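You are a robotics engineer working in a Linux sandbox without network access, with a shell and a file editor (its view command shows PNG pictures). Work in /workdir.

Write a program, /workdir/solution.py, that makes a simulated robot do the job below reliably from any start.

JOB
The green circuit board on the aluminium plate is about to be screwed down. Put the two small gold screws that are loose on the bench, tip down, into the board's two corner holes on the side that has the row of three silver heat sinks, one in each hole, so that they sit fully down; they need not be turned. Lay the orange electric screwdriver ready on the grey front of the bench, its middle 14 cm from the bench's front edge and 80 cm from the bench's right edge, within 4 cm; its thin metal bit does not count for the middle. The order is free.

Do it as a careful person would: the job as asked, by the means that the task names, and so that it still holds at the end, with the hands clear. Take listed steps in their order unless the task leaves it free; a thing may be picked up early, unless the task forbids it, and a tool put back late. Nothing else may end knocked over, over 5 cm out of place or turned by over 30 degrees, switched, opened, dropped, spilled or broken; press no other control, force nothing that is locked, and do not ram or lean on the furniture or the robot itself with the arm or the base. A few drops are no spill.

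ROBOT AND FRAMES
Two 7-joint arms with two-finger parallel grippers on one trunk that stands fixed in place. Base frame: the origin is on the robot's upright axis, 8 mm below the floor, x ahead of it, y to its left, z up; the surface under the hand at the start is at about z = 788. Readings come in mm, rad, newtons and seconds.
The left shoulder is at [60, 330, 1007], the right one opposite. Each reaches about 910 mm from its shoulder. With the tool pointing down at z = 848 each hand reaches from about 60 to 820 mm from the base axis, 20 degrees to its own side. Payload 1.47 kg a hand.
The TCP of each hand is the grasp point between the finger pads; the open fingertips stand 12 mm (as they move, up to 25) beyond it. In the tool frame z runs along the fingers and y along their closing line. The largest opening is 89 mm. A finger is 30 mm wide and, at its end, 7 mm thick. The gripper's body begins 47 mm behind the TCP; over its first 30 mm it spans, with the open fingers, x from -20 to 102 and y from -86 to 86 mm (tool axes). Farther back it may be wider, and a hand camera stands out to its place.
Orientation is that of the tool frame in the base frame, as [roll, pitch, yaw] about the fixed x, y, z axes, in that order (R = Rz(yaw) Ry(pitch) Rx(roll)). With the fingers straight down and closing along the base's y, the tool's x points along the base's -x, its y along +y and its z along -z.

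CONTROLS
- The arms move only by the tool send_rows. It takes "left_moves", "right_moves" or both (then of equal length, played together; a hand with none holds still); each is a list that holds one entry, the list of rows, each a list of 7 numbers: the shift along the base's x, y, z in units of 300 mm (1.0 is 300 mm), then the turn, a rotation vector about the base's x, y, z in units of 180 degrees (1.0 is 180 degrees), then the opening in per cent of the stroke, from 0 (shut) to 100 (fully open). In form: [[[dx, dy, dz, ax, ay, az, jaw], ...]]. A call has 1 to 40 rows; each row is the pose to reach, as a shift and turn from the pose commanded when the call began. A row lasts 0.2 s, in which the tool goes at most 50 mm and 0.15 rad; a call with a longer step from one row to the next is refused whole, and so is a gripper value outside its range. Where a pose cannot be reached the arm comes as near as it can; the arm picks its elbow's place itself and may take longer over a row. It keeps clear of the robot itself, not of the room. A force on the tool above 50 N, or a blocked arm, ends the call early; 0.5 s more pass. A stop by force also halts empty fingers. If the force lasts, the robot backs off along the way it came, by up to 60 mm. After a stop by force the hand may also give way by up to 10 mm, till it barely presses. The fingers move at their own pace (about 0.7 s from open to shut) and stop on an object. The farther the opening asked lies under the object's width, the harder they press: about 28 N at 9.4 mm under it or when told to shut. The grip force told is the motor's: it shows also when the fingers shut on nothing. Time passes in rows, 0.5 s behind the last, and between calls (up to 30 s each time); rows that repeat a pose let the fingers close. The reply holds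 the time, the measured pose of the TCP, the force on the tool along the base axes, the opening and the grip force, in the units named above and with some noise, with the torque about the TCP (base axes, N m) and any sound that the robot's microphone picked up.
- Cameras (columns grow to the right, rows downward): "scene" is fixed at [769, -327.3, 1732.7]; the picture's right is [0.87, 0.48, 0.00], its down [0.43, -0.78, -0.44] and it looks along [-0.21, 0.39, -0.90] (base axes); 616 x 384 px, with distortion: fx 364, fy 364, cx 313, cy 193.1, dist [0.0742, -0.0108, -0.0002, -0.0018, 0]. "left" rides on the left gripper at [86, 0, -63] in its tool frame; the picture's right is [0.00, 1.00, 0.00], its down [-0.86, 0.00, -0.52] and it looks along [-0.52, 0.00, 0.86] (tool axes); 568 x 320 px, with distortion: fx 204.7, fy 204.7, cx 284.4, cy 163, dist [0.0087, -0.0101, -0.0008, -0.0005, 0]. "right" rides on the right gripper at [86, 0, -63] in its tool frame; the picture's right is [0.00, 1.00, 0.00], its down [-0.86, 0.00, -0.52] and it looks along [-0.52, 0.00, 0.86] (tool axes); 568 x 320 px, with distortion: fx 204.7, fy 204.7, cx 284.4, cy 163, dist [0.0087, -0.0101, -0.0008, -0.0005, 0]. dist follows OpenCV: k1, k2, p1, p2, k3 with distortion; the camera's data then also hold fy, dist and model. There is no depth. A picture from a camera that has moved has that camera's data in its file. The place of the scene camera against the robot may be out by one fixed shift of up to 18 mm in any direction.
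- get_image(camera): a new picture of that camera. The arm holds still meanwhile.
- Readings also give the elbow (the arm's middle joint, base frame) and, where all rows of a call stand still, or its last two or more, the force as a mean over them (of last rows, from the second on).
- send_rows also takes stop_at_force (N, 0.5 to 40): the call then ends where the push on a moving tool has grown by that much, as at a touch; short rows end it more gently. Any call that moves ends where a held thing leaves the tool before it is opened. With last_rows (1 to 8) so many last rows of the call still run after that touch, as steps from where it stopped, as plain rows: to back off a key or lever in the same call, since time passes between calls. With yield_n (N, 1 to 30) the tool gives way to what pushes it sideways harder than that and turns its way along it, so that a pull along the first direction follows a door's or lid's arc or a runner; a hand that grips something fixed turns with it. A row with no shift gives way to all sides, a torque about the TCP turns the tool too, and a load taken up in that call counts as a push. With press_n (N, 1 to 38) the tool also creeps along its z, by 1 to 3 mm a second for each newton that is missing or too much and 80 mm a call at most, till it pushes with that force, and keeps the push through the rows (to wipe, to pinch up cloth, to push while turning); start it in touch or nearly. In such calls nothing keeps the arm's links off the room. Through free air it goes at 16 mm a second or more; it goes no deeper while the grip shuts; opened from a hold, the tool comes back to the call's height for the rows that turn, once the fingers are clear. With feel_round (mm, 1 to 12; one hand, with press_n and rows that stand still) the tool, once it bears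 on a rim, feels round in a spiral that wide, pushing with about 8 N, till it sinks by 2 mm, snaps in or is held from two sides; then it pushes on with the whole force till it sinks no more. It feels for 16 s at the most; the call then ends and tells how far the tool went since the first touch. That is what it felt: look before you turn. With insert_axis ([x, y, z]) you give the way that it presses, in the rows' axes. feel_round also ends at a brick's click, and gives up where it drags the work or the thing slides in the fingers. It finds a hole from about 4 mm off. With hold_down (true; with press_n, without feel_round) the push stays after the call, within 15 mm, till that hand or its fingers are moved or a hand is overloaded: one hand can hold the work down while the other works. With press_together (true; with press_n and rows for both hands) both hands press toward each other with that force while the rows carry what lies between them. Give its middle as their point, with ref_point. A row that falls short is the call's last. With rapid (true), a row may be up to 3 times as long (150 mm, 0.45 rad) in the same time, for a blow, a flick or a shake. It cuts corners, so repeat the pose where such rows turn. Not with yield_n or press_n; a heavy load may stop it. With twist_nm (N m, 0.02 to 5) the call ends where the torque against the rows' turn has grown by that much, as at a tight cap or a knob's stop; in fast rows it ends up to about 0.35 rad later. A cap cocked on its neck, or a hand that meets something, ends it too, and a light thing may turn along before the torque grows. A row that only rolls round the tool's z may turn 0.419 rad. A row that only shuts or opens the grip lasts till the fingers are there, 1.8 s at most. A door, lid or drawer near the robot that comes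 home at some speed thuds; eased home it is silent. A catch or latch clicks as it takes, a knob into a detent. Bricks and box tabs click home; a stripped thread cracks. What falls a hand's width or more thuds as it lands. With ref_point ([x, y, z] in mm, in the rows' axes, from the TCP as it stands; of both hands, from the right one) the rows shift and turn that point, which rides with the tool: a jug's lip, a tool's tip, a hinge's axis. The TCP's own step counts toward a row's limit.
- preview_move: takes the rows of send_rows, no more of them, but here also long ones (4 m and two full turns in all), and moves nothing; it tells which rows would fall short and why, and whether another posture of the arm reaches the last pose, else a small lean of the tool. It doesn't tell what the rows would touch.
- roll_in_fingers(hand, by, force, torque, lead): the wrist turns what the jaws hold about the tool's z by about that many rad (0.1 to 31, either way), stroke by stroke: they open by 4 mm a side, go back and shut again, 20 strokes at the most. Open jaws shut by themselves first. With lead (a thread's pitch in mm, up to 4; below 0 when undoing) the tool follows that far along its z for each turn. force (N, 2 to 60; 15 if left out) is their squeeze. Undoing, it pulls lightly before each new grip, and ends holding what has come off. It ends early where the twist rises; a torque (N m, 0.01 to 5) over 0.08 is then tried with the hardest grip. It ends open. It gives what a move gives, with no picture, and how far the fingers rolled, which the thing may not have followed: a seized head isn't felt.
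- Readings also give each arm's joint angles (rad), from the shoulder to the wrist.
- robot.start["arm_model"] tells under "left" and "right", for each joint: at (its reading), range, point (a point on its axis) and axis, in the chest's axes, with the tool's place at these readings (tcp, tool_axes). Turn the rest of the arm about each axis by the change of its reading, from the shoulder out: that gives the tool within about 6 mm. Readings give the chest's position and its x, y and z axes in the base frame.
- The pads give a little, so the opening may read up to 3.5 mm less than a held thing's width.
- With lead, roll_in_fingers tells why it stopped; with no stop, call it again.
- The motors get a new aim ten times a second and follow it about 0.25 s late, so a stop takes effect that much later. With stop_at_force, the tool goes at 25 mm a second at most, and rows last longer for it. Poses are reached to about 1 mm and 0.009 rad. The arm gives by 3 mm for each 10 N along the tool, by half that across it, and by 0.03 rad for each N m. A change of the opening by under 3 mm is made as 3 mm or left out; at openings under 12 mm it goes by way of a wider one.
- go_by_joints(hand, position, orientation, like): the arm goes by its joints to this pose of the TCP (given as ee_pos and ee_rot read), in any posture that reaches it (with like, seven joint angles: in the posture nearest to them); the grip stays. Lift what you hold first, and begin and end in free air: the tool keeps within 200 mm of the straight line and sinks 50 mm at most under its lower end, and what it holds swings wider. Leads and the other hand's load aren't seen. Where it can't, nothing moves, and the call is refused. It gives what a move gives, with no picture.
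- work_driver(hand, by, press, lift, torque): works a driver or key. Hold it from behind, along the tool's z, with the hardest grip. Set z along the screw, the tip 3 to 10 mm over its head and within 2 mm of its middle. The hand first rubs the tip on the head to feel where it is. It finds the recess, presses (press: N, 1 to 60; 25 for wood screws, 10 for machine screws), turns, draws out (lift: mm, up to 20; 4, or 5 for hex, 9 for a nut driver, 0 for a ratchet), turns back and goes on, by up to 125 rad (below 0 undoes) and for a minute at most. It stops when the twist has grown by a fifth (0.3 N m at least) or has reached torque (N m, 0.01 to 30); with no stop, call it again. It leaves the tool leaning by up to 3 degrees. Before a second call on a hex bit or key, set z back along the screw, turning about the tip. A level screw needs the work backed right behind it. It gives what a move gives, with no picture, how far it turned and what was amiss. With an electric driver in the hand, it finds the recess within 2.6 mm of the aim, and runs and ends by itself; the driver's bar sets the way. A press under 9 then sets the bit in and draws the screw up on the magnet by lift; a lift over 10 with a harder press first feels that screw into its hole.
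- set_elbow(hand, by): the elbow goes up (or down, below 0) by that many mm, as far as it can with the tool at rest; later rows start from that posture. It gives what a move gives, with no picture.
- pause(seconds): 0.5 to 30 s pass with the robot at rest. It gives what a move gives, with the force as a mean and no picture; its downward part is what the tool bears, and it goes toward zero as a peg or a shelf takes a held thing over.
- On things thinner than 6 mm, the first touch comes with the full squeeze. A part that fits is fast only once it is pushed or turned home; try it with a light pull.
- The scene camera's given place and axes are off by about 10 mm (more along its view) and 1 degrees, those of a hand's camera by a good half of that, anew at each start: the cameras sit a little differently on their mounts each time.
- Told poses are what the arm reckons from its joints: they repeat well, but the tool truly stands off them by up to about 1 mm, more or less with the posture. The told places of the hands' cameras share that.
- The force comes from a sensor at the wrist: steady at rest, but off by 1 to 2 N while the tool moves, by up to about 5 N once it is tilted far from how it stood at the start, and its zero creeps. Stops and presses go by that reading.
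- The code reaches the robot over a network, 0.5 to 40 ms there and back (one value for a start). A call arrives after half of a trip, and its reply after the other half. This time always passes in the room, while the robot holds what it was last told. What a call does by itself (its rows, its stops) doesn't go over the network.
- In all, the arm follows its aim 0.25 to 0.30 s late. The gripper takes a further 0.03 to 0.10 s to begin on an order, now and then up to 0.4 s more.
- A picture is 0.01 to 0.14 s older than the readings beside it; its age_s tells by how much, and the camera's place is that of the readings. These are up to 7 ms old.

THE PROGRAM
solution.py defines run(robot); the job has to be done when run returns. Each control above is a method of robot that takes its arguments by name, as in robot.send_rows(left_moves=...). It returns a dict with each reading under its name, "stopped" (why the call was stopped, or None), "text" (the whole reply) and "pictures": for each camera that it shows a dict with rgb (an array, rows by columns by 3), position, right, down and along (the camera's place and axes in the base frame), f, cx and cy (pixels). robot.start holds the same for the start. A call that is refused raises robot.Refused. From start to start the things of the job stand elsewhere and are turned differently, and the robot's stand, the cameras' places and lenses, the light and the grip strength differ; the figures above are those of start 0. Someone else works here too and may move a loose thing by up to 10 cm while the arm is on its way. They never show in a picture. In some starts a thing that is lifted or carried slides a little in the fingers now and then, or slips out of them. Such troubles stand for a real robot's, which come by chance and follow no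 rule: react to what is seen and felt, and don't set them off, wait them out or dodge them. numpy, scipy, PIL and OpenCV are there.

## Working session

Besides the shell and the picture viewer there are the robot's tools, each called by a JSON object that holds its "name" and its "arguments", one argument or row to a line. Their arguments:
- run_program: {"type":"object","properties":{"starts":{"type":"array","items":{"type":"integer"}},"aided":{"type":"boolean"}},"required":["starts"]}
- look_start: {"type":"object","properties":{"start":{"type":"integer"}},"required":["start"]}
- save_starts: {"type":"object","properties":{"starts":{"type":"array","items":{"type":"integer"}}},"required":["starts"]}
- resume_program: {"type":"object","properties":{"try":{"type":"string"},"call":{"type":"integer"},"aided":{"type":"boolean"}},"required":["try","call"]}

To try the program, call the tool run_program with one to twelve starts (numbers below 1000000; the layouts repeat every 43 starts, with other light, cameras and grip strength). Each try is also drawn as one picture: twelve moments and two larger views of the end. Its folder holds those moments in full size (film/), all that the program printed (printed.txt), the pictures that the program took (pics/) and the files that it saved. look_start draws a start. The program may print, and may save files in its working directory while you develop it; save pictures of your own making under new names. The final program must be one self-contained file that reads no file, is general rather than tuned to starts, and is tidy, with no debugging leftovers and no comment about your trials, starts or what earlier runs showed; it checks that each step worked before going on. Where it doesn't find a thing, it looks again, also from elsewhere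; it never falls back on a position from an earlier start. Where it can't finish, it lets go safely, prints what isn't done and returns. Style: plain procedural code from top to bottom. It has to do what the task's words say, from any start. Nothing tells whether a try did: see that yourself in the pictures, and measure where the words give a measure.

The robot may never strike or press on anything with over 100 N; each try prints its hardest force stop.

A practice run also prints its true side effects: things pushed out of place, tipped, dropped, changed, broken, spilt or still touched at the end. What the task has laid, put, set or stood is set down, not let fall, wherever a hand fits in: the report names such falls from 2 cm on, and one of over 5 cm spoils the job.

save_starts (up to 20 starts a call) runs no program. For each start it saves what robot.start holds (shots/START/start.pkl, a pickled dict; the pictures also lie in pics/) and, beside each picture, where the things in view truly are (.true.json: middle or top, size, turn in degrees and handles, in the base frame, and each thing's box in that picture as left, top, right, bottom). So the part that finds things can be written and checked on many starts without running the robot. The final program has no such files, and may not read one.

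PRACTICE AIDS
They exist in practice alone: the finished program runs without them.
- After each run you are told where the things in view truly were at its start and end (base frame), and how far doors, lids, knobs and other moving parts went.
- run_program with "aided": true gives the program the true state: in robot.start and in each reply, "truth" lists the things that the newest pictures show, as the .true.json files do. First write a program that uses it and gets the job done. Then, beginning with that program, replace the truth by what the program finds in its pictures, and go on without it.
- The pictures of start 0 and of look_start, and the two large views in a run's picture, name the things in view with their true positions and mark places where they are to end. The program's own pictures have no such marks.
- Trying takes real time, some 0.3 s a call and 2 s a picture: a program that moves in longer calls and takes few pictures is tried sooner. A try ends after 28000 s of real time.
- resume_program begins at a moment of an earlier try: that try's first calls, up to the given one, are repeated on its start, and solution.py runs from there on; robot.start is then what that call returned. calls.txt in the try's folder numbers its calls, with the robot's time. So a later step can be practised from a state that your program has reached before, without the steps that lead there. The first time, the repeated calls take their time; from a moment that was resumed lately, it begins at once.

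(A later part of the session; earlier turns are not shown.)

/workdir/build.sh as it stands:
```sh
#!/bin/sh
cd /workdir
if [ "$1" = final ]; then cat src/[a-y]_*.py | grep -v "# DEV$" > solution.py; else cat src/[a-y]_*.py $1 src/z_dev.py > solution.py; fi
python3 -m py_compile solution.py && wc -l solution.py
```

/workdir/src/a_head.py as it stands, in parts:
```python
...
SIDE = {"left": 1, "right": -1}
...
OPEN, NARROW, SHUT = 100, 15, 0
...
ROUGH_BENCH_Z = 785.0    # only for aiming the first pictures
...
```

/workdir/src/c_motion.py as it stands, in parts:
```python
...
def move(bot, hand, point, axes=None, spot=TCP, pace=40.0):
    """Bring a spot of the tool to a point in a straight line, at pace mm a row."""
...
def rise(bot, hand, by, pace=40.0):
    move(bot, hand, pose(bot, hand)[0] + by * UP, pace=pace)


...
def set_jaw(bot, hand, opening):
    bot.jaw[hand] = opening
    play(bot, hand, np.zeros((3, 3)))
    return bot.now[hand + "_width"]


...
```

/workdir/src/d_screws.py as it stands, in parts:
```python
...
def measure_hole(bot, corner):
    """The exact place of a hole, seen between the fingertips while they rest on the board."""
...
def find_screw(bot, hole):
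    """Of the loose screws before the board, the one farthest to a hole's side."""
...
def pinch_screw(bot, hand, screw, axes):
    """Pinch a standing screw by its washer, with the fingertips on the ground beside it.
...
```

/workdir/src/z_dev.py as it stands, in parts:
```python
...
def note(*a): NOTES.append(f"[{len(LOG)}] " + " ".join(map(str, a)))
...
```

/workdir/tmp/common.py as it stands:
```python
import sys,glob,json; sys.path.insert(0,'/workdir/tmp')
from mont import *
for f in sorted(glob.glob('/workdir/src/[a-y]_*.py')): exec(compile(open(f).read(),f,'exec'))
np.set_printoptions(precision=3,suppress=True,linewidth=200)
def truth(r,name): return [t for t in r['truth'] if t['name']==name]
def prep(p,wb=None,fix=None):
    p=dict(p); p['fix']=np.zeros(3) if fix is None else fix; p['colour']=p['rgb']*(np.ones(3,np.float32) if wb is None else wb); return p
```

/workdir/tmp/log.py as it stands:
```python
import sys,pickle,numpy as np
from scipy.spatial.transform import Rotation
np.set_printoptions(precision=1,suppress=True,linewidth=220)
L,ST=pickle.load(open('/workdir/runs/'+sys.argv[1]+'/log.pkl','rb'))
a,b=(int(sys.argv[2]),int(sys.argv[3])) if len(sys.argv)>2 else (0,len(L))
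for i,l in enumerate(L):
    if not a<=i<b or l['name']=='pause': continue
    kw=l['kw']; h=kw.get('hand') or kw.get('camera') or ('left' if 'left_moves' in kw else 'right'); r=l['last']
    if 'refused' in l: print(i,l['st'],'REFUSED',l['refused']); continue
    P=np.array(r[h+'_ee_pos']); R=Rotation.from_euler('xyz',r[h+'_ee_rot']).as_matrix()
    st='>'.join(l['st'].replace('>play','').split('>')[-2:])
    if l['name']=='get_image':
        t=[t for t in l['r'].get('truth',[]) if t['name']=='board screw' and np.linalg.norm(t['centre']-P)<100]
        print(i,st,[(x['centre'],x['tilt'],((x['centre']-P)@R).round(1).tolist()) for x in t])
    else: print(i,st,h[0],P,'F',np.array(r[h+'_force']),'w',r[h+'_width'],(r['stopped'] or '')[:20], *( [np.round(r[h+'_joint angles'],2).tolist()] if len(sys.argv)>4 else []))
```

```bash
cd /workdir && python3 tmp/sum.py 010
```

```text
9: t=329 [ 0  0 -1]t0 [ 0  0 -1]t0 drv [ 8. 11.  0.] tilt 0 goal [ 4.  7. -1.] sinks [3] slide [0.1, 1.1] seat l -1.4 0.3 1.0|r -2.0 -0.2 1.3|l -1.4 0.3 1.1|r -1.5 -0.3 1.3
12: t=448 [-1 -1 -1]t0 [ 1 -1 -1]t0 drv [11. 11.  0.] tilt 0 goal [7. 9. 1.] sinks [3, 3, 3, 3, 3, 3] slide [0.1, 0.1] seat r -1.3 -0.2 1.0|r -1.3 -0.1 1.2
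     [80] TROUBLE neither the hole nor a screw is where the hole was
     [87] TROUBLE the hole isn't where it was seen
     [105] TROUBLE the hole isn't where it was seen
     [123] TROUBLE the hole isn't where it was seen
     [141] TROUBLE the hole isn't where it was seen
     [159] TROUBLE the hole isn't where it was seen
     [298] TROUBLE the hole isn't where it was seen
     [312] TROUBLE no row of holes is to be seen before three heat sinks
     [326] TROUBLE no row of holes is to be seen before three heat sinks
     [340] TROUBLE no row of holes is to be seen before three heat sinks
     [354] TROUBLE no row of holes is to be seen before three heat sinks
     [368] TROUBLE no row of holes is to be seen before three heat sinks
     [382] TROUBLE no row of holes is to be seen before three heat sinks
13: t=440 [ 0  0 -1]t0 [6 3 1]t0 drv [ 9. 14.  0.] tilt 0 goal [ 5. 13.  1.] sinks [3] slide [0.8, 0.7] seat l -1.0 -0.4 1.0|l -0.7 -0.4 0.7
     [167] TROUBLE it found no way there; nothing moved
     [179] TROUBLE it found no way there; nothing moved
     [191] TROUBLE it found no way there; nothing moved
     [203] TROUBLE it found no way there; nothing moved
     [215] TROUBLE it found no way there; nothing moved
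     [227] TROUBLE it found no way there; nothing moved
     [301] TROUBLE it found no way there; nothing moved
     [313] TROUBLE it found no way there; nothing moved
     [325] TROUBLE it found no way there; nothing moved
     [337] TROUBLE it found no way there; nothing moved
     [349] TROUBLE it found no way there; nothing moved
     [361] TROUBLE it found no way there; nothing moved
     [373] TROUBLE it found no way there; nothing moved
14: t=600 [ 0  0 -1]t0 none drv [11. 11.  0.] tilt 0 goal [8. 8. 3.] sinks [3] slide [0.7, 0.6] seat l -0.9 0.2 1.5|l -0.9 0.0 1.4
     [169] TROUBLE no loose screw is to be seen
     [192] TROUBLE no loose screw is to be seen
     [215] TROUBLE no loose screw is to be seen
     [238] TROUBLE no loose screw is to be seen
     [261] TROUBLE no loose screw is to be seen
     [284] TROUBLE no loose screw is to be seen
     [307] TROUBLE no loose screw is to be seen
     [406] TROUBLE no loose screw is to be seen
     [429] TROUBLE no loose screw is to be seen
     [452] TROUBLE no loose screw is to be seen
     [475] TROUBLE no loose screw is to be seen
     [498] TROUBLE no loose screw is to be seen
     [521] TROUBLE no loose screw is to be seen
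     [544] TROUBLE no loose screw is to be seen
```

```bash
cd /workdir && python3 tmp/log.py 010_start13 112 156 | grep -v "settle\|find_screw\|swing"; echo; python3 tmp/log.py 010_start14 112 154 | grep -v "settle\|swing"; python3 - <<'E'
import pickle
L,ST=pickle.load(open('/workdir/runs/010_start14/log.pkl','rb'))
prev=None
for i,l in enumerate(L):
    if l['name']=='get_image' and i>130:
        t=[(t['centre'],t['tilt']) for t in l['r']['truth'] if t['name']=='board screw' and t['centre'][1]!=274]
        if t and t!=prev: print(i,t); prev=t
L,ST=pickle.load(open('/workdir/runs/010_start13/log.pkl','rb'))
print(L[166]['kw'],L[166]['last']['left_ee_pos'],L[166]['last']['right_ee_pos'])
E
```

```text
112 measure_hole>look []
113 rise>move r [677.3 -17.7 821.1] F [-0.1  0.  -0.2] w 13.3 
114 look_sidelong>move r [642.8 -21.5 835.3] F [-0.4  0.2  0.1] w 13.3 
115 look_sidelong>move r [604.3  53.2 834.7] F [ 0.2  0.3 -0.4] w 13.3 
117 look_sidelong>look []
118 look_sidelong>move r [643.6 -21.8 835.1] F [-0.4  0.3 -0.1] w 13.3 
119 look_sidelong>move r [604.   52.9 834.5] F [ 0.2 -0.2 -0.3] w 13.3 
121 look_sidelong>look []
122 rise>move r [603.5  53.7 860.3] F [-0.2  0.5  0.1] w 13.3 
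127 fetch_screw>move r [480.4  53.6 866.7] F [ 0.   0.3 -0.2] w 13.3 
129 follow_screw>look [([481.0, 55.0, 773.0], 0, [-0.8, 0.9, 93.6])]
130 pinch_screw>move r [470.1  53.1 814.7] F [ 0.1  0.5 -0.2] w 13.3 
132 follow_screw>look [([481.0, 55.0, 773.0], 0, [-11.4, 0.2, 41.9])]
133 pinch_screw>move r [470.9  52.8 803.3] F [ 0.   0.  -0.2] w 13.3 
140 pinch_screw>touch_down r [470.7  53.3 799.4] F [ 0.1 -0.3  0.3] w 12.9 stopped in row 10 (r
142 follow_screw>look [([481.0, 55.0, 773.0], 0, [-10.4, 0.4, 26.4])]
143 pinch_screw>set_jaw r [470.7  53.4 799.4] F [ 0.   0.1 -0.3] w 7.0 
144 rise>move r [470.5  53.6 811.3] F [-0.1 -0.1  0. ] w 7.0 
145 rise>move r [470.3  52.5 839.6] F [0.  0.1 0.1] w 7.0 
146 fetch_screw>move r [568.9 -30.8 839.3] F [ 0.   0.4 -0.3] w 7.0 
148 fetch_screw>look [([580.0, -30.0, 813.0], 0, [-10.4, -0.1, 26.2])]
149 insert_screw>move r [662.8 -18.5 832.1] F [-0.3  0.2  0. ] w 7.0 
150 insert_screw>move r [678.5 -18.1 821.8] F [-0.3  0.4 -0.4] w 7.0 
154 insert_screw>touch_down r [678.2 -17.8 811.4] F [-0.2 -0.2  0.3] w 7.0 stopped in row 17 (r
155 insert_screw>set_jaw r [678.2 -17.8 811.4] F [-0.3 -0.2  0. ] w 13.3 

119 insert_screw>touch_down l [643.9 275.2 828.2] F [ 0.1  0.  -0.2] w 7.1 stopped in row 16 (l
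121 insert_screw>touch_down l [644.6 275.3 828.2] F [ 0.2 -0.3 -0.4] w 7.1 stopped in row 7 (le
122 insert_screw>set_jaw l [644.6 275.3 828.3] F [ 0.3  0.  -0.3] w 13.3 
123 rise>move l [644.1 275.4 840.2] F [ 0.3  0.  -0.9] w 13.3 
124 look_sidelong>move l [610.8 271.  851.3] F [ 0.4  0.  -1. ] w 13.3 
125 look_sidelong>move l [590.3 189.3 851.9] F [ 0.7  0.2 -0.9] w 13.3 
127 look_sidelong>look []
128 tend_hole>move l [610.5 271.1 852.4] F [ 0.1  0.  -0.7] w 13.3 
129 tend_hole>move l [645.  275.  839.8] F [ 0.4 -0.1 -0.7] w 13.3 
131 follow_screw>look [([656.0, 274.0, 798.0], 0, [-11.3, -2.4, 42.1])]
132 rise>move l [645.1 274.9 866. ] F [ 0.4 -0.1 -1. ] w 13.3 
135 measure_hole>set_jaw l [555.9 112.4 970.5] F [ 0.4  0.2 -0.7] w 13.3 
136 measure_hole>move l [635.8 107.4 860.5] F [ 0.3 -0.2 -0.4] w 13.3 
138 measure_hole>look []
139 measure_hole>move l [665.4 109.7 831.9] F [ 0.4  0.1 -0.6] w 13.3 
140 measure_hole>touch_down l [665.4 109.3 828.7] F [ 0.1  0.2 -0.3] w 13.3 stopped in row 6 (le
142 measure_hole>look []
143 rise>move l [665.3 109.9 838.3] F [ 0.4  0.2 -0.7] w 13.3 
144 look_sidelong>move l [630.2 104.5 852.2] F [ 0.2  0.1 -0.9] w 13.3 
145 look_sidelong>move l [592.  180.7 852.8] F [ 0.2 -0.1 -0.9] w 13.3 
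147 look_sidelong>look []
148 look_sidelong>move l [630.4 105.2 851.8] F [ 0.3  0.3 -0.9] w 13.3 
149 look_sidelong>move l [591.5 181.  852.9] F [ 0.3  0.  -0.9] w 13.3 
151 look_sidelong>look []
152 rise>move l [591.3 180.8 878.2] F [ 0.3 -0.2 -0.8] w 13.3 
131 [([913.0, 432.0, 796.0], 180)]
{'hand': 'right', 'position': [590.3796966297923, 185.08011924393395, 945.2623528614752], 'orientation': [-3.141592653589793, 2.220446049250313e-16, -3.013174142435969], 'like': [-1.2, 0.8, 1.6, 2.0, -0.8, 1.2, -2.2]} [329.7, 450.0, 1049.8] [522.6, 95.1, 955.1]
```

```bash
cd /workdir && python3 - <<'E'
import pickle
for s,a,b in ((14,0,132),(13,150,170)):
  L,ST=pickle.load(open(f'/workdir/runs/010_start{s}/log.pkl','rb'))
  prev=None
  for i,l in enumerate(L):
    if l['name']=='get_image' and a<i<b:
        t=[(t['centre'],t['tilt']) for t in l['r']['truth'] if t['name']=='board screw']
        if t!=prev: print(i,l['st'][-40:],t); prev=t
    elif 'r' in l and ('sound' in l['r']['text'] or 'heard' in l['r']['text']): print(i,l['r']['text'])
E
python3 tmp/log.py 010_start14 56 82 | grep -v "settle\|swing"
```

```text
3 e>measure_hole>take_hand>find_board>look [([458.0, 354.0, 788.0], 0), ([469.0, 185.0, 788.0], 0)]
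19 h>tend_hole>measure_hole>find_holes>look [([458.0, 354.0, 788.0], 0)]
47 gh>tend_hole>fetch_screw>find_screw>look [([458.0, 354.0, 788.0], 0), ([469.0, 185.0, 788.0], 0)]
76 see_through>tend_hole>fetch_screw>look [([547.0, 262.0, 829.0], 3), ([469.0, 185.0, 788.0], 0)]
82 time: 101.0
left_ee_pos: [645.3, 274.9, 828.4]
left_ee_rot: [-3.14, 0.0, -3.028]
left_force: [0.3, 0.1, -0.2]
left_mean force: [0.18, 0.19, -0.03]
left_torque: [0.0, 0.02, 0.01]
left_width: 13.3
left_grasp_force: 0.2
left_joint angles: [-0.775, 1.002, 1.21, 1.639, -0.99, 1.229, -2.375]
left_elbow: [278.0, 475.0, 1149.1]
right_ee_pos: [329.9, -450.0, 1059.8]
right_ee_rot: [3.142, -0.003, 2.344]
right_force: [0.2, -0.1, -0.3]
right_mean force: [0.09, -0.15, -0.26]
right_torque: [0.01, 0.03, 0.01]
right_width: 88.7
right_grasp_force: 0.0
right_joint angles: [-2.241, 1.082, 2.4, 2.267, -0.653, 1.773, -1.998]
right_elbow: [-62.1, -540.9, 1179.0]
left joints allow a turn about the tool's z of: [0.698, -5.934]
chest position: [0.1, 0.1, 1007.0]
chest axes: [[1.0, 0.0, 0.0], [0.0, 1.0, 0.0], [0.0, 0.0, 1.0]]
heard: thud
87 see_through>tend_hole>look_sidelong>look [([913.0, 432.0, 796.0], 180)]
92 gh>tend_hole>fetch_screw>find_screw>look [([913.0, 432.0, 796.0], 180), ([469.0, 185.0, 788.0], 0)]
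108 see_through>tend_hole>fetch_screw>look [([913.0, 432.0, 796.0], 180), ([547.0, 262.0, 829.0], 1)]
127 see_through>tend_hole>look_sidelong>look [([656.0, 274.0, 798.0], 0), ([913.0, 432.0, 796.0], 180)]
160 see_through>tend_hole>look_sidelong>look [([665.0, 149.0, 783.0], 0), ([695.0, -13.0, 785.0], 0)]
165 gh>tend_hole>fetch_screw>find_screw>look [([665.0, 149.0, 783.0], 0)]
56 pinch_screw>touch_down l [445.4 355.4 814.9] F [ 0.4  0.  -0.2] w 12.8 stopped in row 11 (l
58 follow_screw>look [([458.0, 354.0, 788.0], 0, [-12.4, -2.9, 26.9])]
59 pinch_screw>move l [447.4 355.3 819.1] F [ 0.4 -0.1 -0.3] w 12.8 
68 pinch_screw>touch_down l [447.3 354.6 814.8] F [ 0.5 -0.1 -0.2] w 12.8 stopped in row 8 (le
70 follow_screw>look [([458.0, 354.0, 788.0], 0, [-10.6, -1.9, 26.8])]
71 pinch_screw>set_jaw l [447.4 354.6 814.8] F [ 0.4  0.1 -0.1] w 7.1 
72 rise>move l [446.7 354.2 826.9] F [ 0.2  0.  -0.6] w 7.1 
73 rise>move l [446.7 354.6 855.2] F [ 0.4  0.  -0.7] w 7.1 
74 fetch_screw>move l [536.7 262.6 856.3] F [ 0.3 -0.1 -0.3] w 7.1 
76 fetch_screw>look [([547.0, 262.0, 829.0], 3, [-10.3, -2.0, 27.3])]
77 insert_screw>move l [630.  273.9 848.4] F [ 0.5 -0.1 -0.4] w 7.1 
78 insert_screw>move l [645.1 274.5 839.1] F [ 0.3  0.1 -0.5] w 7.1 
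81 insert_screw>touch_down l [645.3 275.  828.4] F [0.  0.3 0.1] w 7.1 stopped in row 17 (l
```

```bash
cd /workdir && cat > tmp/exp1.py <<'E'

def run(robot):
    bot = SimpleNamespace(robot=robot, now=robot.start, jaw=dict.fromkeys(SIDE, OPEN), gain={}, fix={},
                          bench_z=ROUGH_BENCH_Z, row=None, holes={}, driver_place=None)
    hole = measure_hole(bot, "left"); hand = hole.hand; axes = hole.axes
    screw = find_screw(bot, hole)
    def tr(near):
        T = [t for t in robot.get_image(camera=hand)['truth'] if t['name'] == 'board screw']
        t = min(T, key=lambda t: np.linalg.norm(t['centre'] - near)); return np.array(t['centre']), t['tilt'], t['yaw']
    out = []
    for k, h in enumerate([2.5] * 24 + [8] * 4 + [20] * 3 + [40] * 4):
        move(bot, hand, screw, axes, spot=[0, 0, 90])
        s0, t0, y0 = tr(screw)
        if t0 > 20: break
        screw[:2] = s0[:2]
        grip = pinch_screw(bot, hand, screw, axes)
        rise(bot, hand, h, pace=3)
        a = tr(screw)
        set_jaw(bot, hand, NARROW)
        b = tr(screw)
        rise(bot, hand, 12, pace=3)
        c = tr(screw)
        note('EXP', h, grip is not None, a[0] - s0, a[1], '>', b[0] - s0, b[1], b[2] - a[2], '>', c[0] - s0, c[1], c[2] - a[2])
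E
./build.sh tmp/exp1.py
```

```text
794 solution.py
```

{"name": "run_program", "arguments": {
  "starts": [14],
  "aided": true
}}

```text
start 14: the program ran to its end; ended at 91 s after 79 calls; force stops 0; side effects: none; picture: runs/011_start14/film.png
truly, at the start (base frame, mm): board screw middle [458.0, 354.0, 788.0], turned -86.0 degrees; near left screw hole top [656.0, 274.0, 799.0], turned -86.0 degrees; near right screw hole top [675.0, 108.0, 799.0], turned -86.0 degrees; electric screwdriver middle [558.0, -65.0, 811.0], turned -112.0 degrees; grey bench front top [420.0, 322.0, 789.0], turned -86.0 degrees; direction switch middle [557.0, -60.0, 835.0], slid to 0.0 (shut 0.0, open 9.0); screwdriver trigger middle [596.0, -30.0, 811.0], turned to -0.0 degrees (shut 0.0, open 6.0); torque ring middle [593.0, 30.0, 811.0], turned to -0.0 degrees (shut -60.0, open 60.0); screwdriver bit middle [609.0, 68.0, 811.0], turned to -0.0 degrees (shut 0.0, open 360.0); bright blue parts bin middle [590.0, 577.0, 812.0], turned -88.0 degrees; air screwdriver bit middle [758.0, -26.0, 798.0], turned to 0.0 degrees (shut 0.0, open 360.0); power board middle [738.0, 200.0, 829.0], turned -83.0 degrees; dark blue parts bin middle [665.0, 576.0, 809.0], turned -88.0 degrees; aluminium chassis plate middle [759.0, 178.0, 837.0], turned -83.0 degrees
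truly, at the end (base frame, mm): board screw middle [438.0, 355.0, 796.0], turned -101.0 degrees; near left screw hole top [656.0, 274.0, 799.0], turned -86.0 degrees; board screw middle [469.0, 185.0, 788.0], turned -86.0 degrees; near right screw hole top [675.0, 108.0, 799.0], turned -86.0 degrees; electric screwdriver middle [558.0, -65.0, 811.0], turned -112.0 degrees; grey bench front top [420.0, 322.0, 789.0], turned -86.0 degrees; bright blue parts bin middle [590.0, 577.0, 812.0], turned -88.0 degrees; dark blue parts bin middle [665.0, 576.0, 809.0], turned -88.0 degrees; power board middle [738.0, 200.0, 829.0], turned -83.0 degrees; screwdriver bit middle [609.0, 68.0, 811.0], turned to -0.0 degrees (shut 0.0, open 360.0); torque ring middle [593.0, 30.0, 811.0], turned to -0.0 degrees (shut -60.0, open 60.0); dark green screw box middle [749.0, 556.0, 815.0], turned -88.0 degrees; aluminium chassis plate middle [759.0, 178.0, 837.0], turned -83.0 degrees; screwdriver trigger middle [596.0, -30.0, 811.0], turned to -0.0 degrees (shut 0.0, open 6.0); terminal screw middle [592.0, 732.0, 792.0], turned 115.0 degrees; thermistor wire middle [821.0, 99.0, 845.0]
truly, parts that move: direction switch slides from 0 (shut) to 9 (open) mm: 0 at the start, 0 to 0 on the way, 0 at the end; screwdriver trigger turns from 0 (shut) to 6 (open) degrees: -0 at the start, -0 to -0 on the way, -0 at the end; torque ring turns from -60 (shut) to 60 (open) degrees: -0 at the start, -0 to -0 on the way, -0 at the end; screwdriver bit turns from 0 (shut) to 360 (open) degrees: -0 at the start, -0 to -0 on the way, -0 at the end; air screwdriver bit turns from 0 (shut) to 360 (open) degrees: 0 at the start, 0 to 0 on the way, 0 at the end
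```

```bash
cd /workdir && grep "EXP\|Error" runs/011_start14/notes.txt | cut -d' ' -f3- | tr -s ' ' | sed 's/\.\([] ]\)/\1/g'
```

```text
2.5 True [0 0 2] 0 > [-20 1 8] 180 -15.0 > [-20 1 8] 180 -15.0
```

```bash
cd /workdir && ls && ls src tmp && cat build.sh && cat src/a_head.py src/c_motion.py
```

```text
__pycache__
build.sh
lib0.py
pics
runs
shots
solution.py
src
start0
tmp
vis0.py
src:
a_head.py
b_vision.py
c_motion.py
d_screws.py
e_driver.py
f_run.py
z_dev.py

tmp:
X0.pkl
a.py
b.py
cal.pkl
common.py
exp1.py
fing.py
fit.py
fit2.py
ins.pkl
ins.py
kin.py
log.py
m.png
m1.png
mont.py
pics.py
s.png
sum.py
#!/bin/sh
cd /workdir
if [ "$1" = final ]; then cat src/[a-y]_*.py | grep -v "# DEV$" > solution.py; else cat src/[a-y]_*.py $1 src/z_dev.py > solution.py; fi
python3 -m py_compile solution.py && wc -l solution.py
"""Put the two loose screws into the board's corner holes and lay the electric driver ready.

Lengths are in mm and angles in rad, in the base frame unless a name or comment says otherwise.
"""
from types import SimpleNamespace

import cv2
import numpy as np
from scipy import ndimage
from scipy.optimize import least_squares
from scipy.spatial.transform import Rotation
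from scipy.stats import siegelslopes

# The robot
SIDE = {"left": 1, "right": -1}
UP = np.array([0.0, 0.0, 1.0])
SHOULDER_X, SHOULDER_Y = 60.0, 330.0
ELBOW_OUT = [-1.2, 0.8, 1.6, 2.0, -0.8, 1.2, -2.2]  # leaves shoulder and wrist room to turn
REACH = 705.0            # level distance from the shoulder with the tool upright
WRIST_TO_TIPS = 272.0
OPEN, NARROW, SHUT = 100, 15, 0
TIPS = 24.7              # fingertips beyond the TCP when nearly shut
TIPS_OPEN = 12.0
TCP = np.zeros(3)
PINCH = np.array([-10.0, 0.0, TIPS])  # near the fingers' far edge, to keep off the heat sinks
ROUGH_BENCH_Z = 785.0    # only for aiming the first pictures

# The things
CORNERS = {"left": 0, "right": 2}  # their places in the board's row of three holes
HOLE_SPAN = 167.0        # between the corner holes
BOARD_HEIGHT = 10.5      # the holes' solder rings over the bench
RIM = 1.5                # fingertips that rest on the board, over the rings
SINK_HEIGHT = 56.0       # the heat sinks' tops over the board
HEAD_HEIGHT = 0.8        # where a standing screw's gold patch appears, over its seat
SHANK = 8.0
DRIVER_RADIUS = 22.0
ORANGE_TO_MIDDLE = 42.0  # from the middle of the orange housing to that of the whole driver
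GRIP_TO_MIDDLE = 12.0    # keeps the fingers behind the driver's trigger
FROM_FRONT, FROM_RIGHT = 140.0, 800.0
TRIES = 7


# ---------------------------------------------------------------- moving and looking
# "bot" holds the robot, its newest readings and all that has been measured so far.

def tool_axes(yaw, lean=0.0):
    """Fingers down with the camera looking along yaw; lean tips the fingers that way too."""
    return Rotation.from_euler("yz", [np.pi - lean, yaw]).as_matrix()


def pose(bot, hand):
    axes = Rotation.from_euler("xyz", bot.now[hand + "_ee_rot"]).as_matrix()
    return np.array(bot.now[hand + "_ee_pos"], float), axes


def where(bot, hand, spot):
    """The base-frame place of a spot that is given in the tool frame."""
    tcp, axes = pose(bot, hand)
    return tcp + np.asarray(spot) @ axes.T


def from_shoulder(hand, point):
    """Level distance and direction of a point from a shoulder."""
    x, y = point[0] - SHOULDER_X, point[1] - SIDE[hand] * SHOULDER_Y
    return np.hypot(x, y), np.arctan2(y, x)


def play(bot, hand, shifts, turns=0.0, **options):
    shifts = np.asarray(shifts, float)
    jaws = np.full(len(shifts), bot.jaw[hand])
    rows = np.column_stack([shifts / 300, np.broadcast_to(turns, shifts.shape) / np.pi, jaws])
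    bot.now = bot.robot.send_rows(**{hand + "_moves": [rows.tolist()]}, **options)


def move(bot, hand, point, axes=None, spot=TCP, pace=40.0):
    """Bring a spot of the tool to a point in a straight line, at pace mm a row."""
    for _ in range(3):
        tcp, now = pose(bot, hand)
        axes = now if axes is None else axes
        shift, turn = point - axes @ spot - tcp, Rotation.from_matrix(axes @ now.T).as_rotvec()
        count = min(40, 1 + int(max(np.linalg.norm(shift), 330 * np.linalg.norm(turn)) / pace))
        part = np.arange(1, count + 1)[:, None] / count
        play(bot, hand, part * shift, part * turn)
        if bot.now["stopped"]:
            raise RuntimeError(f"the {hand} hand was stopped: {bot.now['stopped']}")
        if np.linalg.norm(where(bot, hand, spot) - point) < 4:
            return
    raise RuntimeError(f"the {hand} hand can't reach {np.round(point)}")


def rise(bot, hand, by, pace=40.0):
    move(bot, hand, pose(bot, hand)[0] + by * UP, pace=pace)


def settle(bot, hand, point, spot):
    """Bring a spot exactly over a point. The arm ignores tiny steps, so each is made as a hop."""
    for _ in range(8):
        error = point - where(bot, hand, spot)
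        if np.linalg.norm(error[:2]) < 0.25 and abs(error[2]) < 1:
            return
        play(bot, hand, 0.6 * error + np.outer([3, 3, 3, 0, 0, 0], UP))


def touch_down(bot, hand, depth, pace=1.0, force=3.0):
    """Go on along the fingers by depth at the most; tells whether they met something."""
    count = min(40, int(np.ceil(depth / pace)))
    play(bot, hand, np.outer(np.arange(1, count + 1), pose(bot, hand)[1][:, 2] * depth / count), stop_at_force=force)
    return bot.now["stopped"] is not None


def set_jaw(bot, hand, opening):
    bot.jaw[hand] = opening
    play(bot, hand, np.zeros((3, 3)))
    return bot.now[hand + "_width"]


def swing(bot, hand, point, axes):
    """Back away from the bench, then go a long way through free air and arrive with the elbow out."""
    tcp, _ = pose(bot, hand)
    if tcp[2] < bot.bench_z + 160:
        rise(bot, hand, 25, pace=10)
        move(bot, hand, np.array([0.8 * tcp[0] + 80, tcp[1], bot.bench_z + 180]))
    bot.now = bot.robot.go_by_joints(
        hand=hand, position=np.asarray(point, float).tolist(),
        orientation=Rotation.from_matrix(axes).as_euler("xyz").tolist(), like=ELBOW_OUT)
    if bot.now["stopped"]:
        raise RuntimeError(f"the {hand} hand was stopped: {bot.now['stopped']}")


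def make_room(bot, for_hand=None):
    """Take every other hand out of the way, to its own side."""
    for hand in sorted(SIDE, key=lambda hand: -SIDE[hand] * pose(bot, hand)[0][1]):
        rest = [330, SIDE[hand] * 450, bot.bench_z + 275]
        if hand != for_hand and np.linalg.norm(pose(bot, hand)[0] - rest) > 30:
            swing(bot, hand, rest, tool_axes(SIDE[hand] * 0.8))


def let_go(bot):
    """Set down whatever a hand holds, and open the fingers."""
    for hand in SIDE:
        if bot.jaw[hand] == SHUT:
            width = set_jaw(bot, hand, SHUT)
            if width > 2:
                touch_down(bot, hand, max(10, pose(bot, hand)[0][2] - bot.bench_z - 15))
            set_jaw(bot, hand, NARROW if width < 10 else OPEN)


def look(bot, hand):
    """A picture from a hand's camera, once the arm has come to rest."""
    bot.now = bot.robot.pause(seconds=0.6)
    pic = dict(bot.robot.get_image(camera=hand)["pictures"][hand])
    if hand not in bot.gain:
        bot.gain[hand] = grey_balance(pic)
    pic.update(fix=bot.fix.get(hand, np.zeros(3)), colour=pic["rgb"] * bot.gain[hand])
    return pic


def find_board(bot, hand):
    for x, y in ((420, 100), (480, -20), (480, 220), (380, 0)):
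        swing(bot, hand, [x, y, bot.bench_z + 215], tool_axes(0, 0.2))
        board = see_board(look(bot, hand), bot.bench_z + BOARD_HEIGHT)
        if board is not None:
            return board
    raise RuntimeError("the circuit board is nowhere to be seen")


def locate_camera(bot, hand, over):
    """Find how far a camera sits off its told place, from the fingertips seen against bare bench."""
    swing(bot, hand, over + 200 * UP, tool_axes(0))
    for back, aside in ((0, 0), (30, 40), (60, -40), (20, 80)):
        move(bot, hand, over + [-back, aside, 100])
        sightings = []
        for opening, tips in ((OPEN, TIPS_OPEN), (NARROW, TIPS)):
            half = set_jaw(bot, hand, opening) / 2 + 4.5
            pic = look(bot, hand)
            corners = where(bot, hand, [[15, -half, tips], [15, half, tips]])
            sightings.append((pic, corners, see_fingertips(pic)))
        if all(seen is not None for _, _, seen in sightings):
            fit = least_squares(lambda fix: np.ravel(
                [project({**pic, "fix": fix}, corners) - seen for pic, corners, seen in sightings]), np.zeros(3))
            if np.abs(fit.fun).max() < 2.5:
                bot.fix[hand] = fit.x
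                return
    raise RuntimeError(f"the {hand} camera doesn't show the fingertips clearly")


def take_hand(bot, hand):
    """Make a hand ready to work alone."""
    make_room(bot, hand)
    if hand not in bot.fix:
        locate_camera(bot, hand, find_board(bot, hand) - [180, 0, BOARD_HEIGHT])
```

```bash
cd /workdir && cat src/b_vision.py
```

```text
# ---------------------------------------------------------------- camera geometry
# A picture carries "fix": the shift from the camera's told place to its true one.

def heading(yaw):
    return np.array([np.cos(yaw), np.sin(yaw), 0.0])


def level_axes(yaw):
    return Rotation.from_euler("z", yaw).as_matrix()


def board_yaw(holes):
    across = holes[0] - holes[2]
    return np.arctan2(-across[0], across[1])


def camera_pose(pic):
    axes = np.column_stack([pic["right"], pic["down"], pic["along"]])
    return pic["position"] + axes @ pic["fix"], axes


def project(pic, points):
    """Pixels of base-frame points; far outside the picture where the lens can't see them."""
    centre, axes = camera_pose(pic)
    local = (np.asarray(points, float) - centre) @ axes
    depth = np.maximum(local[..., 2], 1e-3)
    x, y = local[..., 0] / depth, local[..., 1] / depth
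    k1, k2, p1, p2, k3 = pic["dist"]
    r2 = x * x + y * y
    gain = 1 + r2 * (k1 + r2 * (k2 + r2 * k3))
    u = pic["cx"] + pic["f"] * (x * gain + 2 * p1 * x * y + p2 * (r2 + 2 * x * x))
    v = pic["cy"] + pic["fy"] * (y * gain + p1 * (r2 + 2 * y * y) + 2 * p2 * x * y)
    return np.where((r2 < 3.5)[..., None], np.stack([u, v], -1), -1000.0)


def on_plane(pic, pixels, point, normal=UP):
    """Where the rays through the pixels meet a plane."""
    centre, axes = camera_pose(pic)
    matrix = np.array([[pic["f"], 0, pic["cx"]], [0, pic["fy"], pic["cy"]], [0, 0, 1]])
    pixels = np.asarray(pixels, float)
    flat = cv2.undistortPoints(pixels.reshape(-1, 1, 2), matrix, np.array(pic["dist"], float))
    rays = np.insert(flat.reshape(pixels.shape), 2, 1.0, axis=-1) @ axes.T
    return centre + rays * ((point - centre) @ normal / (rays @ normal))[..., None]


def plan_view(pic, centre, yaw, half_x, half_y, step):
    """The picture laid on a level plane: colours, base-frame points and their pixels."""
    xs = np.arange(-round(half_x / step), round(half_x / step) + 1) * step
    ys = np.arange(-round(half_y / step), round(half_y / step) + 1) * step
    grid = np.stack(np.broadcast_arrays(xs[:, None], ys[None, :], 0.0), -1)
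    points = centre + grid @ level_axes(yaw).T
    pixels = project(pic, points).astype(np.float32)
    return cv2.remap(pic["colour"], pixels, None, cv2.INTER_CUBIC).clip(0), points, pixels


def log_ratio(colour, a, b):
    return np.log((colour[..., a] + 8) / (colour[..., b] + 8))


def blobs(mask):
    """The connected parts of a mask as index pairs, largest first."""
    labels, _ = ndimage.label(mask, np.ones((3, 3)))
    return sorted(ndimage.value_indices(labels, ignore_value=0).values(), key=lambda b: -len(b[0]))


def morph(mask, operation, size):
    disc = cv2.getStructuringElement(cv2.MORPH_ELLIPSE, (size, size))
    return cv2.morphologyEx(mask.astype(np.uint8), operation, disc) > 0


# ---------------------------------------------------------------- finding things in a picture

def grey_balance(pic):
    """Channel gains that make the bench front, which fills the picture's top, neutral."""
    grey = np.median(pic["rgb"][:120, 150:-150].reshape(-1, 3), axis=0)
    return (grey.mean() / grey).astype(np.float32)


def see_fingertips(pic):
    """The pixel in the middle of each finger's near end edge, against the plain bench."""
    grey = pic["colour"].mean(2)
    top, left = 155, 120
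    window = grey[top:245, left:-left]
    dark, light = np.percentile(window, 2), np.median(window)
    parts = [b for b in blobs(window < dark + 0.4 * (light - dark)) if b[0].max() == len(window) - 1]
    tips = []
    for rows, cols in parts[:2]:
        row, col = top + rows.min(), left + round(cols[rows <= rows.min() + 1].mean())
        strip = grey[row - 5:row + 5, col - 2:col + 3].mean(1)
        light, dark = strip[:2].mean(), strip[-2:].mean()
        if light - dark < 10:
            return None
        v = row + 4.5 - ((light - strip) / (light - dark)).sum()
        line = cv2.getRectSubPix(grey, (21, 1), (float(col), float(v + 1.2)))[0]
        weight = np.clip((light - line) / (light - dark) - 0.25, 1e-6, 0.5)
        tips.append((col + np.average(np.arange(-10, 11), weights=weight), v))
    return np.array(sorted(tips)) if len(tips) == 2 else None


def see_board(pic, z):
    """Roughly the middle of the near edge of the largest circuit-board green patch."""
    colour, points, _ = plan_view(pic, [*(pic["position"][:2] + [200, 0]), z], 0, 260, 450, 2)
    green = (log_ratio(colour, 1, 0) > 0.65) & (log_ratio(colour, 1, 2) > 0.3)
    for part in blobs(morph(green, cv2.MORPH_DILATE, 25)):
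        patch = points[part][green[part]]
        edge = patch[patch[:, 0] < np.percentile(patch[:, 0], 2) + 30]
        low, high = np.percentile(edge[:, 1], [1, 99])
        if len(patch) > 200 and 110 < high - low < 240:
            return np.array([np.median(edge[:, 0]), (low + high) / 2, z])
    return None


def ring_match(colour, step):
    """How much each place of a plan view looks like a hole in its bright solder ring."""
    reach = round(4.8 / step)
    radius = np.hypot(*np.mgrid[-reach:reach + 1, -reach:reach + 1]) * step
    ring = cv2.GaussianBlur(((radius > 2) & (radius < 4)).astype(np.float32), (0, 0), 0.5 / step)
    score = cv2.matchTemplate(colour[..., 0].copy(), ring, cv2.TM_CCOEFF_NORMED,
                              mask=(radius < 4.8).astype(np.float32))
    return np.pad(np.where(np.abs(score) <= 1, score, 0), reach)


def see_hole_row(pic, near):
    """The left, middle and right hole along an edge of the board; their span tells how far off they are."""
    step = 0.5
    colour, points, _ = plan_view(pic, near, 0, 70, 150, step)
    score = ring_match(colour, step)
    green = cv2.blur((log_ratio(colour, 1, 0) > 0.4).astype(np.float32), (31, 31))
    peaks = (score == ndimage.maximum_filter(score, 13)) & (score > 0.55) & (green > 0.15)
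    places, scores = points[peaks], score[peaks]
    centre, _ = camera_pose(pic)
    best, row = 0, None
    for i, j in np.argwhere(places[:, None, 1] - places[None, :, 1] > 0.7 * HOLE_SPAN):
        off_middle = np.linalg.norm(places - (places[i] + places[j]) / 2, axis=1)
        trio = [i, off_middle.argmin(), j]
        span = np.linalg.norm(places[i] - places[j])
        if abs(span / HOLE_SPAN - 1) < 0.2 and off_middle.min() < 2.5 and scores[trio].sum() > best:
            best, row = scores[trio].sum(), centre + (places[trio] - centre) * HOLE_SPAN / span
    return row


def count_heat_sinks(pic, holes):
    """How many bright blocks stand side by side right behind a row of holes."""
    yaw = board_yaw(holes)
    colour, _, _ = plan_view(pic, holes[1] + 35 * heading(yaw) + SINK_HEIGHT * UP, yaw, 6, 90, 1)
    brightness = np.median(colour.min(2), axis=0, keepdims=True)
    return sum(len(cols) > 25 for _, cols in blobs(brightness > 0.85 * np.median(brightness)))


def see_hole(pic, near, within):
    """The middle of an empty hole that lies within some mm of a point, at that point's height."""
    step = 0.1
    colour, points, _ = plan_view(pic, near, 0, within + 4.8, within + 4.8, step)
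    score = ring_match(colour, step)
    best = np.unravel_index(score.argmax(), score.shape)
    if score[best] < 0.7 or np.abs(points[best] - near).max() > within - step:
        return None
    return points[best].copy()


def goldness(pic):
    """How much yellower each pixel is than its surroundings."""
    warm = log_ratio(pic["colour"], 0, 2)
    coded = np.clip(warm * 60 + 128, 0, 255).astype(np.uint8)
    return warm - ((cv2.medianBlur(coded, 61) - 127.5) / 60).clip(-0.1)


def see_screws(pic, z):
    """The middles, at a height, of the screw-sized gold patches with no other gold round them."""
    gold = goldness(pic)
    centre, axes = camera_pose(pic)
    golden = np.argwhere(gold > 0.2)
    found = []
    for rows, cols in blobs(gold > 0.2):
        if len(rows) < 6:
            break
        peak = np.percentile(gold[rows, cols], 90)
        core = gold[rows, cols] > 0.45 * peak
        rows, cols = rows[core], cols[core]
        point = on_plane(pic, [cols.mean(), rows.mean()], z * UP)
        mm = (point - centre) @ axes[:, 2] / pic["f"]
        red, green, blue = pic["colour"][rows, cols].mean(0)
        if peak > 0.35 and 0 < mm < 2 and 15 < len(rows) * mm * mm < 130 and green - blue > 0.35 * (red - blue):
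            away = np.linalg.norm(golden - [rows.mean(), cols.mean()], axis=1) * mm
            if np.sum((away > 12) & (away < 22)) * mm * mm < 45:
                found.append(point)
    return found


def see_screw(pic, near, within):
    """The screw that stands within some mm of a point."""
    close = [point for point in see_screws(pic, near[2]) if np.linalg.norm(point - near) < within]
    return close[0] if close else None


def see_slide(pic, grip, axes):
    """How far a screw in the gap between the fingers has slid from where it was gripped."""
    pixels = np.argwhere(goldness(pic) > 0.35)[:, ::-1]
    pixels = pixels[np.all(np.abs(pixels - project(pic, grip)) < [6, 20], axis=1)]
    if len(pixels) < 30:
        return np.inf
    ends = np.percentile((on_plane(pic, pixels, grip + 2 * axes[:, 2], axes[:, 2]) - grip) @ axes[:, 0], [3, 97])
    return abs(ends.mean())


def see_driver(pic, bench_z):
    """The driver's middle and the yaw in which its bit points, away from the orange housing."""
    step = 1.5
    centre, axes = camera_pose(pic)
    under = np.array([*(centre + 200 * axes[:, 2])[:2], bench_z + DRIVER_RADIUS])
    colour, points, _ = plan_view(pic, under, 0, 400, 400, step)
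    redness, yellowness = log_ratio(colour, 0, 1), log_ratio(colour, 1, 2)
    orange = (redness > 0.25) & (yellowness > 0.25 * redness) & (yellowness < 1.1 * redness)
    for rows, cols in blobs(orange & (redness > 0.4)):
        if len(rows) * step * step < 1500:
            break
        hull = cv2.convexHull(np.column_stack([cols, rows]).astype(np.int32))
        patch = points[cv2.fillConvexPoly(np.zeros(orange.shape, np.uint8), hull, 1) > 0]
        along = np.append(np.linalg.eigh(np.cov(patch[:, :2].T))[1][:, 1], 0)
        frame = np.column_stack([along, np.cross(UP, along), UP])
        low, high = np.percentile(patch @ frame, [0.5, 99.5], axis=0)
        length, width, _ = high - low
        if not (110 < length < 170 and 35 < width < 85):
            continue
        middle = frame @ (low + high) / 2
        ahead, aside, _ = ((points[redness > 0.25] - middle) @ frame).T
        grip_rings = (np.abs(aside) < 20) & (np.abs(np.abs(ahead) - length / 2 - 45) < 35)
        vote = np.sign(ahead[grip_rings]).sum()
        if abs(vote) * step * step > 60:
            along = along * np.sign(vote)
            return middle + ORANGE_TO_MIDDLE * along, np.arctan2(along[1], along[0])
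    return None


def see_bench_corner(pics, bench_z):
    """The front right corner and the yaw of the bench, from the blue-green sheet that ends there."""
    step = 3
    sheet, seen = False, False
    for pic in pics:
        colour, points, pixels = plan_view(pic, [400, -600, bench_z], 0, 400, 750, step)
        u, v = pixels[..., 0], pixels[..., 1]
        beside_fingers = (v < 185) | (np.abs(u - pic["cx"]) > 220)
        clear = (u > 2) & (u < pic["rgb"].shape[1] - 3) & (v > 2) & (v < 280) & beside_fingers
        smooth = cv2.blur(colour, (3, 3))
        teal = ((log_ratio(smooth, 1, 0) > 0.1) & (log_ratio(smooth, 2, 0) > 0.1)
                & (np.abs(log_ratio(smooth, 2, 1)) < 0.14))
        sheet, seen = sheet | (teal & clear), seen | clear
    parts = blobs(morph(morph(sheet, cv2.MORPH_CLOSE, 5), cv2.MORPH_OPEN, 9))
    if not parts:
        return None
    rows, cols = parts[0]
    seen = morph(seen, cv2.MORPH_ERODE, 11)
    front = [(rows[cols == c].min(), c) for c in np.unique(cols)]
    right = [(r, cols[rows == r].min()) for r in np.unique(rows)]
    front, right = (np.array([points[cell] for cell in edge if seen[cell]]) for edge in (front, right))
    if len(front) * step < 400 or len(right) * step < 150:
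        return None
    yaw = -np.arctan(siegelslopes(front[:, 0], front[:, 1])[0])
    depth, side = (front @ level_axes(yaw))[:, 0], (right @ level_axes(yaw))[:, 1]
    corner = np.array([np.median(depth), np.median(side), bench_z])
    if (np.abs(depth - corner[0]) < 10).sum() * step < 350 or (np.abs(side - corner[1]) < 12).sum() * step < 150:
        return None
    return level_axes(yaw) @ corner, yaw
```

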